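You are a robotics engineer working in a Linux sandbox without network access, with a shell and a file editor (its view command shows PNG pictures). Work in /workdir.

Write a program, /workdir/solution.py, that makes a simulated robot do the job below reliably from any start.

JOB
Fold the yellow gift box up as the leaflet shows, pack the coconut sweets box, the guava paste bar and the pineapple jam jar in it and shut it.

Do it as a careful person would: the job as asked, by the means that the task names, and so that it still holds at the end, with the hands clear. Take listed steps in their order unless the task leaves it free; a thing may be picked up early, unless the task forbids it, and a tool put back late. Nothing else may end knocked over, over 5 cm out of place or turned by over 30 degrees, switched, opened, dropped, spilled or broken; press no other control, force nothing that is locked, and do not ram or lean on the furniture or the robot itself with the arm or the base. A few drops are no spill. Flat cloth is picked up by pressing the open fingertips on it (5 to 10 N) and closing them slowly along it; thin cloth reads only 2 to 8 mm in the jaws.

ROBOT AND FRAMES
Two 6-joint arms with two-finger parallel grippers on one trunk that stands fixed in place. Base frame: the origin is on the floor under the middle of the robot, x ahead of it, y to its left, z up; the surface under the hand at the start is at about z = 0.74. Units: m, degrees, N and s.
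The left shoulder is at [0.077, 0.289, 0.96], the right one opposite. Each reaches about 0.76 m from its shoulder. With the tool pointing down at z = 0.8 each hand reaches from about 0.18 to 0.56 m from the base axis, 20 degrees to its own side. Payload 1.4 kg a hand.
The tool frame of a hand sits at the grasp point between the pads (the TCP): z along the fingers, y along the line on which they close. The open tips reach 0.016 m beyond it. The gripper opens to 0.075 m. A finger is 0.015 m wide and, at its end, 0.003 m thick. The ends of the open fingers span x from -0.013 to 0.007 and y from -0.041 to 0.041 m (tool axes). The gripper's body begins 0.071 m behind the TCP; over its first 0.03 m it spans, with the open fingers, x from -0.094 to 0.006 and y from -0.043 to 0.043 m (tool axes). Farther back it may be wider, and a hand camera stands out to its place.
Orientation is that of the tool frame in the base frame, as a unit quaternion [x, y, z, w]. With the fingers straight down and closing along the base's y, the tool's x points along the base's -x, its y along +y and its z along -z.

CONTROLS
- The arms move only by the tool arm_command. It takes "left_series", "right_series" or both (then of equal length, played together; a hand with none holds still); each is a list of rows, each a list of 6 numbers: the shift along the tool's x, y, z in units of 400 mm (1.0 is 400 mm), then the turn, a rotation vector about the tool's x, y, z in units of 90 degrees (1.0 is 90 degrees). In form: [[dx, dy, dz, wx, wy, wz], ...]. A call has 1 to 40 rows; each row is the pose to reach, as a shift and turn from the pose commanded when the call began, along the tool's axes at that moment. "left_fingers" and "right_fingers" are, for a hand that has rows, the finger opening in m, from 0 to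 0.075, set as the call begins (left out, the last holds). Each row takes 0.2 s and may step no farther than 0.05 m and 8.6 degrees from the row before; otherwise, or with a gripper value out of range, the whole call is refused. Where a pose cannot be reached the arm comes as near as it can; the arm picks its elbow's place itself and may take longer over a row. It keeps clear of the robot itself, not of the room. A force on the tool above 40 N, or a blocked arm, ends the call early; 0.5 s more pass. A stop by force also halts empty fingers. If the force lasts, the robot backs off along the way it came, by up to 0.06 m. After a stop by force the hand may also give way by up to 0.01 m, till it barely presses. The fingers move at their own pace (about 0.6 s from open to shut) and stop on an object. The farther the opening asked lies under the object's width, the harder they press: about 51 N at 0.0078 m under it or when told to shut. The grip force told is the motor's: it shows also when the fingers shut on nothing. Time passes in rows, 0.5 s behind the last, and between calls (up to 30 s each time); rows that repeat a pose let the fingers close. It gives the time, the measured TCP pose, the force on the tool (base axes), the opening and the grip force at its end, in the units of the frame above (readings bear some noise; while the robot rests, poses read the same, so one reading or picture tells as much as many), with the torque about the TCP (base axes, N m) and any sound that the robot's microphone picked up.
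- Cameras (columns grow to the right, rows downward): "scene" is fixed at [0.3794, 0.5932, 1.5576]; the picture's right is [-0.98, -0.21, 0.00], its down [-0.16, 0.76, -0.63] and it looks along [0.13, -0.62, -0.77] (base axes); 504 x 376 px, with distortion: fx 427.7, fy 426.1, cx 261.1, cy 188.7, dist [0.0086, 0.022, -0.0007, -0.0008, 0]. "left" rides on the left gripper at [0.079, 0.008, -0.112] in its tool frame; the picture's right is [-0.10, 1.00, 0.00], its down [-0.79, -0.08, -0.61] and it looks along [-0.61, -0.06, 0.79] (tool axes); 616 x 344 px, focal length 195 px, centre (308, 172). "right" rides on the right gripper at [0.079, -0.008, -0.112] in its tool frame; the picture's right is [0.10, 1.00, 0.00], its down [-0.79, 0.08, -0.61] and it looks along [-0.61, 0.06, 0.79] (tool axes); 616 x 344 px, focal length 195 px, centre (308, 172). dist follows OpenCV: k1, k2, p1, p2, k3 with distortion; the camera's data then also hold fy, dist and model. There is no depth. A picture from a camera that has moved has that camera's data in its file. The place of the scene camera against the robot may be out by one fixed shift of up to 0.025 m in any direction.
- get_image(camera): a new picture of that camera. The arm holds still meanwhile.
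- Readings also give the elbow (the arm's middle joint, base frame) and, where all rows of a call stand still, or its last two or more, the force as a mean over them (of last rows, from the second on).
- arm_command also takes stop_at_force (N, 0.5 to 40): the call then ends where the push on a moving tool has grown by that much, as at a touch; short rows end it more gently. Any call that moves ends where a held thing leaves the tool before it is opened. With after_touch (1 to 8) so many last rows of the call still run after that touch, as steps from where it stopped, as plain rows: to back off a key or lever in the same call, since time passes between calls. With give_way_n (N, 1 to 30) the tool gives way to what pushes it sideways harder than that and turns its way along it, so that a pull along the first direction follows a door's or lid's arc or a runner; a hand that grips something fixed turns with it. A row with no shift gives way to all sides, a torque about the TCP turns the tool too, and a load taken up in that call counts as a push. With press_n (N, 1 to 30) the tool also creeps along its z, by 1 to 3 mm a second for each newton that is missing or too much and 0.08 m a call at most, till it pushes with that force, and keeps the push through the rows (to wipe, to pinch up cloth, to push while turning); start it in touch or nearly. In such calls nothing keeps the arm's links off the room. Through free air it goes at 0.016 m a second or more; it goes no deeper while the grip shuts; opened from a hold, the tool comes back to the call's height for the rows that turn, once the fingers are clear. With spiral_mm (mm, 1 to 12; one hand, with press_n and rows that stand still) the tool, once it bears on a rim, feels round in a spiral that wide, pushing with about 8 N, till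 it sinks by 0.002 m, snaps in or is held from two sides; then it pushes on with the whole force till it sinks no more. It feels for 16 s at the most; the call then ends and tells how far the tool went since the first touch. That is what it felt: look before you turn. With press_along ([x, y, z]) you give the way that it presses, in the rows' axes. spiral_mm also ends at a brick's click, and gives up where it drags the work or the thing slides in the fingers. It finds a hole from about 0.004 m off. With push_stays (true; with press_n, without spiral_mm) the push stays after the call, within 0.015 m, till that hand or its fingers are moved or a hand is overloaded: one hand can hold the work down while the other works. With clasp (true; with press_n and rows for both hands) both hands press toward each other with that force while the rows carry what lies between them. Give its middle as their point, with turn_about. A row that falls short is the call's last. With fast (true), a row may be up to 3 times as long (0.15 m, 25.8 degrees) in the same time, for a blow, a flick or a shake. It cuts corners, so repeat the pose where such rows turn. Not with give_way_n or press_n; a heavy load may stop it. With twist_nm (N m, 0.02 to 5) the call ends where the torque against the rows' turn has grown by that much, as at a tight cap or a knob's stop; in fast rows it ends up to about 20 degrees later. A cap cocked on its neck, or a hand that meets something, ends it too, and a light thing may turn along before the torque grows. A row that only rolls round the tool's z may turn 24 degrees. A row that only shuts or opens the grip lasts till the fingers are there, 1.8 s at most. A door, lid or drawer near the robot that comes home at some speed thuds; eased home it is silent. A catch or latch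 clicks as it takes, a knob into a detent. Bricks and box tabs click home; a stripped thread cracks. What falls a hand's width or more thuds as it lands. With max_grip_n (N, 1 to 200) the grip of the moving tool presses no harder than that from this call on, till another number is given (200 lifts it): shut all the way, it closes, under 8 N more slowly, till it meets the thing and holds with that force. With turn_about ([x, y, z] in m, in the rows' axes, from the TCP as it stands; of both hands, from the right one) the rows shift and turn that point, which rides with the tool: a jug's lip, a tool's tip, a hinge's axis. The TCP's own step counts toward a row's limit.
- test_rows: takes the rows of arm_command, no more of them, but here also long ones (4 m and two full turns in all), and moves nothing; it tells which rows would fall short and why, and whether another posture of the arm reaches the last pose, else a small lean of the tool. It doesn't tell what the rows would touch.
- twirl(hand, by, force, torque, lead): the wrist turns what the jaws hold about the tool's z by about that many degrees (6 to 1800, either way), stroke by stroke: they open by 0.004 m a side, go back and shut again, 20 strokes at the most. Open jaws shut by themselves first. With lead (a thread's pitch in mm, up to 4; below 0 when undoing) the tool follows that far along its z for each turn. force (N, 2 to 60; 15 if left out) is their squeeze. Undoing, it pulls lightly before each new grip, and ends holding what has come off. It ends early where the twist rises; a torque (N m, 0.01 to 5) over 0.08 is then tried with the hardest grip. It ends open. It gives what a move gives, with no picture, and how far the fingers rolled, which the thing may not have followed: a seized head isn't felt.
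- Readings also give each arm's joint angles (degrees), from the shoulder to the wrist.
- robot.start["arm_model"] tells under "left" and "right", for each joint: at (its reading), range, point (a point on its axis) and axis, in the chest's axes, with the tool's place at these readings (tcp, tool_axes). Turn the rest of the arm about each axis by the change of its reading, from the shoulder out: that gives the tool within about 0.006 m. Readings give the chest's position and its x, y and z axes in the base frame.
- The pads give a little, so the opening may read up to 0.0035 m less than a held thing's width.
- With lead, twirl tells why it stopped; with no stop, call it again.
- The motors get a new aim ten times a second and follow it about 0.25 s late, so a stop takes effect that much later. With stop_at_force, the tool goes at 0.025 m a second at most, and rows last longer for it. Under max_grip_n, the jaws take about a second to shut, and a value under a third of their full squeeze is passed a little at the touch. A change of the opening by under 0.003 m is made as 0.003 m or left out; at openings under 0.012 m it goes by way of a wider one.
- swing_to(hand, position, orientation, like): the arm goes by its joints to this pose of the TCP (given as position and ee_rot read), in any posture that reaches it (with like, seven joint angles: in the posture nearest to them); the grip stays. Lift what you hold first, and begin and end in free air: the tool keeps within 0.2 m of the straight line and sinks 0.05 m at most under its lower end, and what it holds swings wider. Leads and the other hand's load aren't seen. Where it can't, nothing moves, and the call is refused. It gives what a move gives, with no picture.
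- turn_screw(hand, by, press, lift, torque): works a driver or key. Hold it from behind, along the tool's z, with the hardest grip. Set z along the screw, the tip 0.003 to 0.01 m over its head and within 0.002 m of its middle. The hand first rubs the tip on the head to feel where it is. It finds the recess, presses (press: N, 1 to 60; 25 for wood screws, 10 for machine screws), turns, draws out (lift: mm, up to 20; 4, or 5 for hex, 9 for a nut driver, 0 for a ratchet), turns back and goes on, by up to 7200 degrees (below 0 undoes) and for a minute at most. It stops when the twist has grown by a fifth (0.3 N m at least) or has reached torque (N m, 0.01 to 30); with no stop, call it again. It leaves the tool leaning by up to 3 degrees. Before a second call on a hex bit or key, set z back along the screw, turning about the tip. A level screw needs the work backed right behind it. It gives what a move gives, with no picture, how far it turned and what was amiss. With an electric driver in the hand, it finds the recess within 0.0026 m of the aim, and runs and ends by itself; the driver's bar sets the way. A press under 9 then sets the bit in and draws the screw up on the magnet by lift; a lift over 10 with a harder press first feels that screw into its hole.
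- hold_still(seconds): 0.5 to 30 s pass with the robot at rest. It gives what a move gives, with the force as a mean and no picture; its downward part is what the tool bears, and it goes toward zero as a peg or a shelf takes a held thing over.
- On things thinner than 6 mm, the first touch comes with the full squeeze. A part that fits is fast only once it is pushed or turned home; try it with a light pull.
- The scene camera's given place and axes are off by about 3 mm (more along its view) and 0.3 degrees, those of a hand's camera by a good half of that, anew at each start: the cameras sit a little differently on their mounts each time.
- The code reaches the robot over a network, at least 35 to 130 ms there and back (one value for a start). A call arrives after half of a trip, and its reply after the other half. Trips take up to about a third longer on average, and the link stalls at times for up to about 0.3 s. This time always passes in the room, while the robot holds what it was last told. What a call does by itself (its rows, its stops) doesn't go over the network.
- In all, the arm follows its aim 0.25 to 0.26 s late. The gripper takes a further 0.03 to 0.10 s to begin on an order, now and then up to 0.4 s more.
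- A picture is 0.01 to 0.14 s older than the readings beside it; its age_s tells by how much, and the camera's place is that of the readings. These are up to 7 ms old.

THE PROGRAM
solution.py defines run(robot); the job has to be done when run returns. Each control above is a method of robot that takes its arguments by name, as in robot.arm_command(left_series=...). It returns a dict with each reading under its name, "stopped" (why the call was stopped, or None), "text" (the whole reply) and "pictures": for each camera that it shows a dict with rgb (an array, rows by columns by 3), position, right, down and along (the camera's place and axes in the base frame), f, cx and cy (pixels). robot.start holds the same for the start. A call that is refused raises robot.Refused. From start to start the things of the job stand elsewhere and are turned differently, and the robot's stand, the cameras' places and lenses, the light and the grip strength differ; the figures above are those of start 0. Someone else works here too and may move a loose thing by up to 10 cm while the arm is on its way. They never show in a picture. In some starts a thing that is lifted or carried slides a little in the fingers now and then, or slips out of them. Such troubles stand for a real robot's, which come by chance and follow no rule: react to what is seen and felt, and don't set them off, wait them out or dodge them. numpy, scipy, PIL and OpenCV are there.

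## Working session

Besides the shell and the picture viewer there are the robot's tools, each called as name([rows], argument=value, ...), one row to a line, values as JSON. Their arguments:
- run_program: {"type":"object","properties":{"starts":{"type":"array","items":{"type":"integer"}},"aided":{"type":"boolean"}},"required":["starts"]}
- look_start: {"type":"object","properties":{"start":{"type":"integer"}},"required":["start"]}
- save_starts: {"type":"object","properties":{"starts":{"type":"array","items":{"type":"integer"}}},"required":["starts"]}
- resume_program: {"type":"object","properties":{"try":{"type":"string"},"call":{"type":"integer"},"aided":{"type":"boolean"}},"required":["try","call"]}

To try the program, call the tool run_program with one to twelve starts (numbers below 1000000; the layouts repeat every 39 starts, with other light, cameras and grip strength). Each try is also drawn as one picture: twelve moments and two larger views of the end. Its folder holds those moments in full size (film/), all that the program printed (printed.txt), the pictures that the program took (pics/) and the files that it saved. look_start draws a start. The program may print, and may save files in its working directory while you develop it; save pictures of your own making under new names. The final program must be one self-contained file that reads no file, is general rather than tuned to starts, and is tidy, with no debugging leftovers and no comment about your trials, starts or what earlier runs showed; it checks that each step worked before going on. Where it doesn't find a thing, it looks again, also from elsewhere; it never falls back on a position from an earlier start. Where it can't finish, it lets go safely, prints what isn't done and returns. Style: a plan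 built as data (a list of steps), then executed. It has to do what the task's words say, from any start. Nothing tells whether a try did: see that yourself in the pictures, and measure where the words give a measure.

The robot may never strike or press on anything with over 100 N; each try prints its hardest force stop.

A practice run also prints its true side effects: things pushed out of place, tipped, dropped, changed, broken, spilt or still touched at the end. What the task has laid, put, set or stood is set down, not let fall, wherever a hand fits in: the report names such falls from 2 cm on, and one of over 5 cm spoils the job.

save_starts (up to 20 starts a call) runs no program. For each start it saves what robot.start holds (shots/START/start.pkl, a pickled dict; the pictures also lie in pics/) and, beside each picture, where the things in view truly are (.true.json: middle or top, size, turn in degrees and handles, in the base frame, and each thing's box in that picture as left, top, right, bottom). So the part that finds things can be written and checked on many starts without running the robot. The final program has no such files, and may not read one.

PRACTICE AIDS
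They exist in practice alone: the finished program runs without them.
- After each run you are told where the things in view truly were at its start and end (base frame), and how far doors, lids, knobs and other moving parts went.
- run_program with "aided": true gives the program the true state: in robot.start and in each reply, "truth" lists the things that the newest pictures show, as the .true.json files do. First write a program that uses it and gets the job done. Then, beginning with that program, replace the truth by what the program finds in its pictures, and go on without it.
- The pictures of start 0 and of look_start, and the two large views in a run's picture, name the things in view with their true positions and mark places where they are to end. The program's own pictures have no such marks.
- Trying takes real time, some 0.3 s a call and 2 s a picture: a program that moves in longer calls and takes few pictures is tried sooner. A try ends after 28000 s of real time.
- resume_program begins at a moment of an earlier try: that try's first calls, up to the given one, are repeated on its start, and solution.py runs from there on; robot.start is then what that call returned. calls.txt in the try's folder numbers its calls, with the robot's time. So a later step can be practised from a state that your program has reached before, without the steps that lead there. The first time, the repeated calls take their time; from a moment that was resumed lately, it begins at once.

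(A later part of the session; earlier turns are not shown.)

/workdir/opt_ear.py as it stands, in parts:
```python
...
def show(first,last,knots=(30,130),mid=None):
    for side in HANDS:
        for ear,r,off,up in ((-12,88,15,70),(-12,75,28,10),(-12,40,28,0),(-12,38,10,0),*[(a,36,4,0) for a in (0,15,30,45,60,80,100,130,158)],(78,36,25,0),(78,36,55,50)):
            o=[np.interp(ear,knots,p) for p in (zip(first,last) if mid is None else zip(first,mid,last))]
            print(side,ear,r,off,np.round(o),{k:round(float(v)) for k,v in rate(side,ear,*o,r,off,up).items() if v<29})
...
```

```bash
cd /workdir; ls; ls new; cat opt_ear.py
```

```text
__pycache__
a1.py
a10.py
a2.py
a3.py
a4.py
a5.py
a6.py
a7.py
a8.py
a9.py
ang.py
b1.py
b2.py
b3.py
b4.py
b5.py
b6.py
b7.py
b8.py
b9.py
blank.py
c1.py
c2.py
c3.py
c4.py
c5.py
c6.py
c7.py
c8.py
cal7.pkl
calib.pkl
chk.py
ck.py
d1.py
d2.py
d3.py
d4.py
dev.py
dry.py
e1.py
e10.py
e11.py
e12.py
e13.py
e14.py
e15.py
e16.py
e17.py
e18.py
e19.py
e2.py
e20.py
e21.py
e22.py
e23.py
e24.py
e25.py
e26.py
e27.py
e28.py
e29.py
e3.py
e30.py
e31.py
e32.py
e33.py
e34.py
e4.py
e5.py
e6.py
e7.py
e8.py
e9.py
ear.pkl
ed.py
edge9.py
ev.py
finds.pkl
finds2.pkl
flat.py
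geo.py
goods.pkl
gv.py
gv2.py
j1.py
kin.py
leaf.py
lib.py
lk.py
lks.py
lu.py
mk
model.py
ndry.py
new
new_ctx11a
new_ctx12a
new_ctx12b
new_ctx13a
new_ctx13b
new_ctx9a
ngeo.py
nlib.py
nmk
opt_ear.py
opt_ear2.py
opt_ear3.py
opt_ear4.py
opt_ear5.py
p.py
p1.py
pics
pics.py
plan.py
pr
q.py
r_.py
runs
same.py
shots
solution.py
src
src_ctx6
start0
t
tg.py
tidy1.py
top.py
tr.py
ul.py
v
v1.py
v2.py
v3.py
v4.py
v5.py
v6.py
v7.py
w1.py
w2.py
w3.py
w4.py
w5.py
w6.py
w7.py
w8.py
w9.py
wa.py
wb.py
wc.py
wd.py
we.py
x1.py
x10.py
x11.py
x2.py
x3.py
x4.py
x5.py
x6.py
x7.py
x8.py
x9.py
a_geom.py
b_blank.py
c_see.py
d_arm.py
e_job.py
f_fold.py
g_pack.py
h_shut.py
i_plan.py
z_dev.py
from ngeo import *
from multiprocessing import Pool
BOX={'left':HELD_RIGHT['place'],'right':HELD_LEFT['place']}
def holder(side):
    h=OTHER[side]; g=FRONT[h]; T=BOX[side]@crease_frame('front',{})@jaws(88,g.r,g.along,g.slant,g.camera,0,88); return arm_parts(h,ik(h,T)[0],.003)
HOLD={s:holder(s) for s in HANDS}
def rate(side,ear,lean,heading,camera,r=36,off=4,up=0,u=78.5,cases=((77,0),(80,7),(85,5))):
    s=SIGN[side]; name=side+' back ear'; out={}
    def low(k,v): out[k]=min(out.get(k,99),v)
    for back,lid in cases:
        ang={'back':back,'lid':lid,'front':88,name:ear}
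        p=1000*apply(crease_frame(name,ang),polar(r,ear,-s*u,off)/1000)+(0,0,up); T=BOX[side]@poke(p,lean,-s*heading,s*camera)
        q,m=ik(side,T); low('reach',m)
        if m<-90: return out
        P=arm_parts(side,q,0); Bp=box_parts(BOX[side],ang); pick=lambda *n:[b for b in Bp if b[0].name in n]
        tips=[FING[1][0],FING[-1][0]]; rest=[x for x in P if x[0] not in tips]
        low('wing',1000*dist(P,pick(side+' wing','lid'),far=.03)[0])
        low('front',1000*dist(rest,pick('front',side+' front ear','back'),far=.03)[0])
        low('ear',1000*dist([x for x in rest if x[0] not in (FING[1][1],FING[-1][1])],pick(name),far=.03)[0])
        low('floor',1000*(lowest(P)-.743))
    low('arm',1000*dist(P,HOLD[side],far=.04)[0]); low('trunk',1000*(bodyx(P)-.165)); low('wall',1000*(verts(P)[:,1].min()+.49))
    return out
def show(first,last,knots=(30,130),mid=None):
    for side in HANDS:
        for ear,r,off,up in ((-12,88,15,70),(-12,75,28,10),(-12,40,28,0),(-12,38,10,0),*[(a,36,4,0) for a in (0,15,30,45,60,80,100,130,158)],(78,36,25,0),(78,36,55,50)):
            o=[np.interp(ear,knots,p) for p in (zip(first,last) if mid is None else zip(first,mid,last))]
            print(side,ear,r,off,np.round(o),{k:round(float(v)) for k,v in rate(side,ear,*o,r,off,up).items() if v<29})
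if __name__=='__main__':
    t=time.time(); show((53,78,135),(52,55,105)); print(time.time()-t)
```

```bash
cd /workdir; cat new/f_fold.py
```

```text
# ------------------------------------------------------------------ folding the tray

def edge_grip(job):
    """The grip that suits the blank's turn for lifting its front wall at the table's edge."""
    yaw = planar(job.box)[2]
    if yaw > 1:
        return Grip("left", "front", 22, 45, np.interp(yaw, (0, 39), (-22, -3)), -1, 0, 56, OVER_WALL, 63)
    return Grip("right", "front", 22, 45, np.interp(yaw, (-25, 0), (20, 30)), 1, 0, 56, OVER_WALL, 63)


def drag_to_edge(job):
    """Draw the blank under two fingertips until its front wall stands out over the table's edge."""
    def at(height):
        spot = 1000 * apply(job.box, (0.045, 0, 0))
        heading = np.degrees(np.arctan2(spot[1] - 300, spot[0] - 60))
        return poke(spot + (0, 0, height), 24, heading, heading + 180)

    def miss():
        x, y, yaw = planar(job.box)
        turned = max(yaw, -18)
        ahead = job.edge - 19 + np.dot(cs((yaw + turned) / 2), (97.5, -45))
        return np.array([ahead - x, np.clip(y, 105, 150) - y, turned - yaw])

    gain = 1.2
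    for _ in range(7):
        if np.all(np.abs(miss()) < (7, 25, 14)):
            return
        job.approach("left", lambda: at(60), 74)
        before, stroke = planar(job.box), miss() * min(gain, 130 / norm(miss()))
        path = [place(*(before + stroke * s)) @ inv(job.box) @ at(3) for s in (0.5, 1)]
        job.move("left", at(18), hold=2)
        job.move("left", at(3), step=6)
        job.stay("left", push=np.r_[unit(stroke[:2]), -6])
        job.move("left", path, push=np.r_[2.5 * unit(stroke[:2]), -6], step=15)
        job.move("left", [path[-1], shift(z=57) @ path[-1]], push=NO_PUSH, hold=3)
        job.box = place(*(before + 0.7 * stroke))
        job.look()
        gain = np.clip(norm(stroke[:2]) / (norm((planar(job.box) - before)[:2]) + 1), 1, 1.45)
    raise Trouble("the blank doesn't follow the fingers")


def start_front(job):
    """Squeeze the front wall from its free edge against the base, and roll the hand so that the wall rises."""
    drag_to_edge(job)
    grip = edge_grip(job)
    hand, arm = grip.hand, job.rig.arm[grip.hand]

    def at(r, height, roll, opening):
        tilt = 66 + min(job.angle["front"], 10) + roll
        inner_tip = -grip.camera * opening / 2
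        return job.crease("front") @ jaws(0, r, grip.along, grip.slant, grip.camera, -height, tilt, inner_tip)

    job.park(OTHER[hand])
    job.approach(hand, lambda: at(-7, 65, 8, 75), 75)
    job.move(hand, at(-7, 18, 0, 75), hold=3)
    job.move(hand, at(-7, 2, 0, 75), step=6)
    job.stay(hand, push=(0, 0, -13), hold=2)
    job.stay(hand, opening=0, hold=8, max_grip_n=8)
    job.loose.add("front")
    for r, roll in ((-7, 15), (-6, 30), (-4, 48), (-3, 66)):
        if 25 < arm.width < 66:
            job.move(hand, at(r, 2, roll, arm.width), turn=3, hold=0)
    job.rig.wait(4)
    job.stay(hand, opening=75, hold=3)
    job.move(hand, at(-3, 30, 50, 75), push=NO_PUSH, hold=0)
    job.move(hand, job.gripping(grip, None, grip.least, *grip.way_in[0]), hold=3)
    job.look("front")


def raise_front(job):
    """Pinch the front wall and bend it well past upright."""
    job.pinch(edge_grip(job))
    job.bend(100, 2)
    job.rig.wait(8)
    job.rest = 52
    job.bend(72)
    job.look()
    job.carry(place(420, 170, -15))
    job.release()
    job.look("front")


def raise_back(job):
    """Pin the base with one hand and push the back wall over with the other, so far that it springs back upright."""
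    def finger(at, lean=55):
        return job.crease("back") @ poke(at, lean, 180, -90)

    def pin(height):
        return job.box @ poke((-20, 0, height), 40, 0, -90)

    def push_over(angle, lean, force, slope):
        push = job.crease("back")[:3, :3] @ way(slope) * force
        job.move("right", finger(polar(63, angle, 0, 3), lean), push=push, step=8, hold=0)

    job.approach("right", lambda: finger((230, 0, 70)), 0)
    start = job.angle["back"]
    if start < 8:
        job.move("left", shift(z=42) @ job.holding(angle=job.rest - 22))
        job.move("right", finger((220, 0, 14)), hold=2)
        job.move("right", finger((190, 0, 6)), step=12)
        job.move("left", job.holding(angle=job.rest - 4), step=10)
        job.angle["front"] = job.rest - 4
    job.release()
    job.move("left", pin(85), opening=0)
    job.move("left", pin(25), hold=2)
    job.move("left", pin(3), step=8)
    job.stay("left", push=(0, 0, -12))
    if start < 52:
        lifting = {15: finger(polar(200, 15) + (-16, 0, -19)), 30: finger(polar(200, 30) + (-16, 0, -19)),
                   45: finger(polar(175, 45)), **{a: finger(polar(171, a), 62) for a in (60, 75, 90, 105, 118)}}
        under = [finger((225, 0, 20))] if start >= 8 else []
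        job.move("right", under + [T for a, T in lifting.items() if a > start - 8], step=20)
        job.rig.wait(5)
        job.move("right", [finger(polar(173, a), 62) for a in (100, 85, 70, 50)], step=20, hold=0)
        job.angle["back"] = 58
    job.move("right", finger(polar(150, 35), 66), step=20, hold=3)
    job.look("back")
    job.move("right", finger(polar(63, 54, 0, 10), 66), step=20)
    for angle, force, slope in ((75, 2, 165), (95, 2.4, 185), (115, 2.8, 205), (132, 3.2, 222), (140, 4.5, 244)):
        push_over(angle, np.clip(180 - angle, 50, 66), force, slope)
    over_front = [job.box @ poke((-120, 0, 72), 33, 0, -90), job.box @ poke((-175, 0, 75), 18, 0, -90)]
    job.move("left", [pin(3), pin(3) @ shift(z=-65), *over_front], push=NO_PUSH, step=15)
    for angle, force, slope in ((146, 8, 250), (151, 13.5, 252)):
        push_over(angle, 48, force, slope)
    job.rig.wait(20)
    push_over(140, 50, 3, 244)
    job.move("right", [finger(polar(63, a, 0, 8), 60) for a in (125, 105, 75)], push=NO_PUSH)
    job.move("right", [finger((75, 0, 80), 60), finger((130, 0, 130), 45)])
    job.angle.update({"back": 88, "left back ear": -12, "right back ear": -12})
    job.loose.add("lid")
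    job.look("back")


# How a flap is swept: the fingertips' place along its crease; their distance from it early, midway and late; their
# push; and the hand's lean, heading and camera side, at first and at last.
SWEEPS = {"front ear": (-78.5, (36, 36, 36), 0, (44, 95, 100), (42, 105, 100)),
          "back ear": (78.5, (36, 36, 36), 0, (53, 78, 135), (52, 55, 105)),
          "wing": (169.5, (30, 26, 35), 3.4, (60, 85, 100), (62, 55, 70))}


def sweep_flap(job, name):
    """Sweep an ear or a wing round with the fingertips, and tell whether they came all the way."""
    side, kind = name.split(" ", 1)
    s = SIGN[side]
    u, radii, force, first, last = SWEEPS[kind]

    def at(angle, r=None, off=4, up=0):
        r = r or np.interp(angle, (45, 95, 150), radii)
        point = 1000 * apply(crease_frame(name, job.angle), polar(r, angle, -s * u, off) / 1000) + (0, 0, up)
        lean, heading, camera = (np.interp(angle, (30, 130), pair) for pair in zip(first, last))
        return job.box @ poke(point, lean, -s * heading, s * camera)

    start = min(job.angle[name], 0)
    job.approach(side, lambda: at(start, 88, 15, 30 if force else 70), 0)
    job.move(side, at(start, 75, 28, 10), hold=0)
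    job.move(side, [at(start, radii[0] + 4, 28), at(start, radii[0] + 2, 10)], step=12)
    for angles in np.array_split(np.linspace(start + 10, 158, 12), 3):
        push = job.crease(name)[:3, :3] @ way(angles[-1] + 90) * force * (0.45 + angles[-1] / 280)
        job.move(side, [at(a) for a in angles], step=12, push=push, hold=0)
    job.rig.wait(5)
    lag = job.rig.arm[side].lag()
    away = [at(78, off=25), at(78, off=55, up=30 if force else 50)]
    job.move(side, [at(a) for a in (138, 118, 98, 78)] + away, step=15, push=NO_PUSH)
    if kind == "wing":
        job.move(side, [at(70, 75, 55, 30), job.box @ poke((-60, s * 90, 130), 25, 0, 180)], hold=3)
    job.angle[name] = 88
    job.look(name)
    return lag < 14


def fold_flap(job, name):
    """Bend an ear or a wing so far that it springs back to square."""
    if not any(sweep_flap(job, name) for _ in range(3)):
        raise Trouble(f"the {name} doesn't follow the fingers")
    job.loose.discard(name)


def at_side(job, side, point, lean, opening=0):
    """Hand pose at a side wall: the inner fingertip at a point (outward of the crease, and up), leaning outward."""
    s = SIGN[side]
    R = rot("x", -s * lean) @ rot("y", -24)
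    return job.box @ aim((-15, s * (98.2 + point[0]), point[1]), R @ (0, 0, -1), R @ (-1, 0, 0), -s * opening / 2)


def on_inner_wall(outer, rolled, r, off=1.5):
    """Point on the inner half of a side wall, as the outer half rises and the inner one rolls over."""
    turns = np.array([cs(outer), cs(outer + rolled / 2), cs(outer + rolled), cs(outer + rolled - 90)])
    return (0, CARD / 2) + np.array([51.1, 6.9, r, off]) @ turns


def raise_side(job, side):
    """Tilt the box so that the fingertips get under a side wall, and push that wall upright."""
    s, holder = SIGN[side], OTHER[side]
    far_edge = job.box @ shift(y=-200 * s)
    tilted = shift(z=6) @ far_edge @ pose(R=rot("x", 7 * s)) @ inv(far_edge) @ job.box
    job.approach(side, lambda: at_side(job, side, (135, 70), 45), 0)
    job.move(holder, job.holding(tilted, job.rest - 10 if "front" in job.loose else None), push=NO_PUSH)
    job.move(side, at_side(job, side, (125, 12), 45), hold=2)
    job.move(side, at_side(job, side, (92, 6), 45), step=12)
    job.move(holder, job.holding(), step=10, push=(0, 0, -3))
    rising = [108 * np.array(cs(a)) - (15, 18) for a in (20, 35)]
    rising += [on_inner_wall(a, 12, 26, 3.5) for a in (45, 60, 75, 90)]
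    leaving = [on_inner_wall(a, 5, 26, off) for a, off in ((70, 4), (50, 6), (40, 25))]
    job.move(side, [at_side(job, side, point, 45) for point in rising], step=15)
    job.move(side, [at_side(job, side, point, 45) for point in leaving], step=20)
    job.angle[side + " outer"] = 45
    job.look(side + " outer")


def square_back(job, side):
    """Nudge the back wall by the lid's wing, until its ear lies low and the wing still lets the side wall pass."""
    s = SIGN[side]

    def at(u, v=108):
        return job.box @ poke((u, s * v, 110), 50, -s * np.interp(u, (64, 105), (80, 65)), s * 130)

    def room():
        return 1000 * apply(panel_poses(job.angle)["lid"], (0.157, 0, CARD / 1000))[0] - 51

    def nudge(start, end):
        job.move(side, [at(30, 205), at(start, 175), at(start)], opening=0)
        job.move(side, at(end), step=12)
        job.move(side, [at(start), at(start, 190), at(20, 215)], step=15, hold=3)
        job.angle["back"] = max(job.angle["back"], 86)
        job.look()

    for u in (64, 57, 50, 43):
        if room() > 9:
            nudge(room() + 84, u)
    if room() < 2:
        nudge(22, 57)


def toward_box(job, side, across, down):
    return job.box[:3, :3] @ (0, -SIGN[side] * across, -down)


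def shut_like_book(job, side, across, *stages):
    """Close the hand with one fingertip on the inner half of a side wall and the other low on its outer half.

    A stage tells how far the wall is rolled, where the two fingertips lie on it, and the downward push."""
    job.angle.update(side_wall(side, 90, LOCKED))
    for rolled, r, low, down in stages:
        tip = on_inner_wall(90, rolled, r)
        span = np.array([2.5, low]) - tip
        lean = min(45, np.degrees(np.arctan2(-span[1], span[0])))
        job.move(side, at_side(job, side, tip, lean, norm(span)), norm(span), toward_box(job, side, across, down),
                 step=8, max_grip_n=25)


def roll_straight(job, side):
    """Push a straight side wall upright and roll its inner half over the ears, spreading the fingers meanwhile."""
    outer = min(job.angle[side + " outer"], 48)
    job.approach(side, lambda: at_side(job, side, on_inner_wall(outer, 0, 45, 30), 45), 0)
    meeting = [on_inner_wall(outer, 8, 25, 10), on_inner_wall(max(outer, 60), 8, 25, 3.5)]
    job.move(side, [at_side(job, side, point, 45) for point in meeting], step=15)
    for outer, rolled, opening, force in ((75, 10, 12, 1.5), (90, 15, 24, 2), (90, 40, 36, 2.5), (90, 65, 46, 3)):
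        job.move(side, at_side(job, side, on_inner_wall(outer, rolled, 24, 2), 45, opening), opening,
                 toward_box(job, side, *force * np.array(cs(outer + rolled - 90))), step=12, hold=0)
        job.check_free(side, "the side wall", 17)
    shut_like_book(job, side, 0,
                   (90, 24, 22, 4), (110, 25, 20, 5), (125, 27, 18, 5), (140, 29, 16, 6), (155, 32, 14, 6))


def roll_curled(job, side):
    """Straddle a side wall that is curled already, push it upright with the outer fingertip and roll it over."""
    def at(outer, opening=75, r=38, off=2):
        return at_side(job, side, np.array([r, off, opening]) @ [cs(outer), cs(outer - 90), cs(135)], 45, opening)

    job.approach(side, lambda: at(45, r=125, off=13), 0)
    job.move(side, at(45, off=13), 75, step=12)
    for outer, opening in ((55, 75), (68, 75), (82, 70), (90, 56), (90, 44)):
        job.move(side, at(outer, opening), opening, toward_box(job, side, 3, 0), step=8, hold=0)
    shut_like_book(job, side, 2, (105, 26, 33, 1), (125, 27, 30, 3), (140, 29, 24, 5), (155, 32, 16, 6))


def sink_tabs(job, side):
    """Squeeze the rolled wall flat and slide the fingers down it in a light grip, so that its tabs find the slots."""
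    def at(height):
        return at_side(job, side, (-3.5, height), 0)

    def slide(*forces):
        for force in forces:
            if not job.rig.clicks:
                job.move(side, at(4), push=(0, 0, -13), hold=2, max_grip_n=force)
        job.move(side, at(7), push=NO_PUSH, hold=2)

    for _ in range(3):
        with suppress(Trouble):
            job.move(side, at(5), push=(0, 0, -6), step=3, turn=3)
        job.stay(side, opening=0, hold=2, max_grip_n=15)
        job.move(side, at(11), push=NO_PUSH, hold=4, max_grip_n=60)
        slide(12, 7)
        if not job.rig.clicks:
            job.move(side, at(14), 18, hold=2)
            job.stay(side, opening=0, hold=5, max_grip_n=10)
            if job.rig.arm[side].width < 11.5:
                slide(10)
        if job.rig.clicks:
            break
    job.stay(side, opening=28, hold=2)
    job.move(side, [at(40), at_side(job, side, (-3.5, 72), 22)], step=15)


def stays_rolled(job, side):
    """Look whether a rolled wall keeps standing without the hand."""
    job.travel(side, at_side(job, side, (-10, 102), 45), 0)
    job.look(side + " outer")
    return job.angle[side + " outer"] > 72


def lock_side(job, side):
    """Roll a side wall over and, if need be, press on its top until the tabs click into their slots."""
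    curled = job.angle[side + " inner"] > 0
    if not (curled and stays_rolled(job, side)):
        job.rig.clicks = 0
        square_back(job, side)
        (roll_curled if curled else roll_straight)(job, side)
        sink_tabs(job, side)
    for force in (7, 11, None):
        if not stays_rolled(job, side):
            raise Trouble("the wall sprang back")
        if job.rig.clicks:
            break
        if force is None:
            raise Trouble("the tabs did not click")
        job.move(side, at_side(job, side, (-15, 58), 45))
        job.move(side, at_side(job, side, (-15, 45), 45), push=toward_box(job, side, -1.5, force), step=4, hold=4)
    job.angle.update(side_wall(side, 90, LOCKED))
    job.angle.update({"front": 89, "back": 89, side + " front ear": 90, side + " back ear": 90})
    job.loose -= {"front", "back", side + " outer"}
```

```bash
cd /workdir; cat > y1.py <<'E'
from opt_ear import *
print('old'); show((53,78,135),(52,55,105))
print('new'); show((57,83,148),(54,56,92),(12,75))
E
python3 y1.py
```

```text
old
left -12 88 15 [ 53.  78. 135.] {'reach': 22}
left -12 75 28 [ 53.  78. 135.] {'floor': 23}
left -12 40 28 [ 53.  78. 135.] {'wing': 10, 'ear': 22, 'floor': 15}
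left -12 38 10 [ 53.  78. 135.] {'wing': 3, 'floor': 19}
left 0 36 4 [ 53.  78. 135.] {'wing': 5, 'floor': 22}
left 15 36 4 [ 53.  78. 135.] {'wing': 4, 'floor': 24}
left 30 36 4 [ 53.  78. 135.] {'wing': 4, 'floor': 25}
left 45 36 4 [ 53.  75. 130.] {'wing': -1, 'floor': 23}
left 60 36 4 [ 53.  71. 126.] {'wing': -1, 'floor': 23}
left 80 36 4 [ 52.  66. 120.] {'wing': -4, 'front': 26, 'floor': 24}
left 100 36 4 [ 52.  62. 114.] {'wing': 3, 'front': 15, 'floor': 26}
left 130 36 4 [ 52.  55. 105.] {'wing': 20, 'front': 12}
left 158 36 4 [ 52.  55. 105.] {'wing': 7, 'front': 19, 'ear': 24, 'floor': 28}
left 78 36 25 [ 53.  67. 121.] {'wing': 7, 'floor': 23}
left 78 36 55 [ 53.  67. 121.] {}
right -12 88 15 [ 53.  78. 135.] {}
right -12 75 28 [ 53.  78. 135.] {'floor': 23}
right -12 40 28 [ 53.  78. 135.] {'wing': 9, 'ear': 22, 'floor': 15}
right -12 38 10 [ 53.  78. 135.] {'wing': 3, 'floor': 19}
right 0 36 4 [ 53.  78. 135.] {'wing': 4, 'floor': 22}
right 15 36 4 [ 53.  78. 135.] {'wing': 4, 'floor': 24}
right 30 36 4 [ 53.  78. 135.] {'wing': 4, 'floor': 25}
right 45 36 4 [ 53.  75. 130.] {'wing': -1, 'floor': 23}
right 60 36 4 [ 53.  71. 126.] {'wing': -1, 'floor': 23}
right 80 36 4 [ 52.  66. 120.] {'wing': -4, 'front': 26, 'floor': 24}
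right 100 36 4 [ 52.  62. 114.] {'wing': 3, 'front': 15, 'floor': 26}
right 130 36 4 [ 52.  55. 105.] {'wing': 20, 'front': 12}
right 158 36 4 [ 52.  55. 105.] {'wing': 7, 'front': 19, 'ear': 24, 'floor': 28}
right 78 36 25 [ 53.  67. 121.] {'wing': 7, 'floor': 23}
right 78 36 55 [ 53.  67. 121.] {}
new
left -12 88 15 [ 57.  83. 148.] {'reach': 2}
left -12 75 28 [ 57.  83. 148.] {'reach': 13, 'floor': 25}
left -12 40 28 [ 57.  83. 148.] {'reach': 28, 'wing': 25, 'ear': 24, 'floor': 16}
left -12 38 10 [ 57.  83. 148.] {'wing': 22, 'floor': 20}
left 0 36 4 [ 57.  83. 148.] {'wing': 19, 'floor': 23}
left 15 36 4 [ 57.  82. 145.] {'wing': 15, 'floor': 22}
left 30 36 4 [ 56.  75. 132.] {'wing': 7, 'floor': 14}
left 45 36 4 [ 55.  69. 119.] {'wing': 6, 'floor': 14}
left 60 36 4 [ 55.  62. 105.] {'wing': 10, 'front': 24, 'floor': 19}
left 80 36 4 [54. 56. 92.] {'front': 14}
left 100 36 4 [54. 56. 92.] {'front': 10}
left 130 36 4 [54. 56. 92.] {'wing': 25, 'front': 12}
left 158 36 4 [54. 56. 92.] {'wing': 12, 'front': 20, 'ear': 26, 'floor': 29}
left 78 36 25 [54. 56. 92.] {'front': 23}
left 78 36 55 [54. 56. 92.] {}
right -12 88 15 [ 57.  83. 148.] {}
right -12 75 28 [ 57.  83. 148.] {'reach': 25, 'floor': 25}
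right -12 40 28 [ 57.  83. 148.] {'reach': 23, 'wing': 24, 'ear': 24, 'floor': 16}
right -12 38 10 [ 57.  83. 148.] {'wing': 20, 'floor': 20}
right 0 36 4 [ 57.  83. 148.] {'wing': 17, 'floor': 23}
right 15 36 4 [ 57.  82. 145.] {'wing': 14, 'floor': 22}
right 30 36 4 [ 56.  75. 132.] {'wing': 7, 'floor': 14}
right 45 36 4 [ 55.  69. 119.] {'wing': 6, 'floor': 14}
right 60 36 4 [ 55.  62. 105.] {'wing': 11, 'front': 24, 'floor': 19}
right 80 36 4 [54. 56. 92.] {'front': 14}
right 100 36 4 [54. 56. 92.] {'front': 10}
right 130 36 4 [54. 56. 92.] {'wing': 25, 'front': 12}
right 158 36 4 [54. 56. 92.] {'wing': 12, 'front': 20, 'ear': 26, 'floor': 29}
right 78 36 25 [54. 56. 92.] {'front': 23}
right 78 36 55 [54. 56. 92.] {}
```

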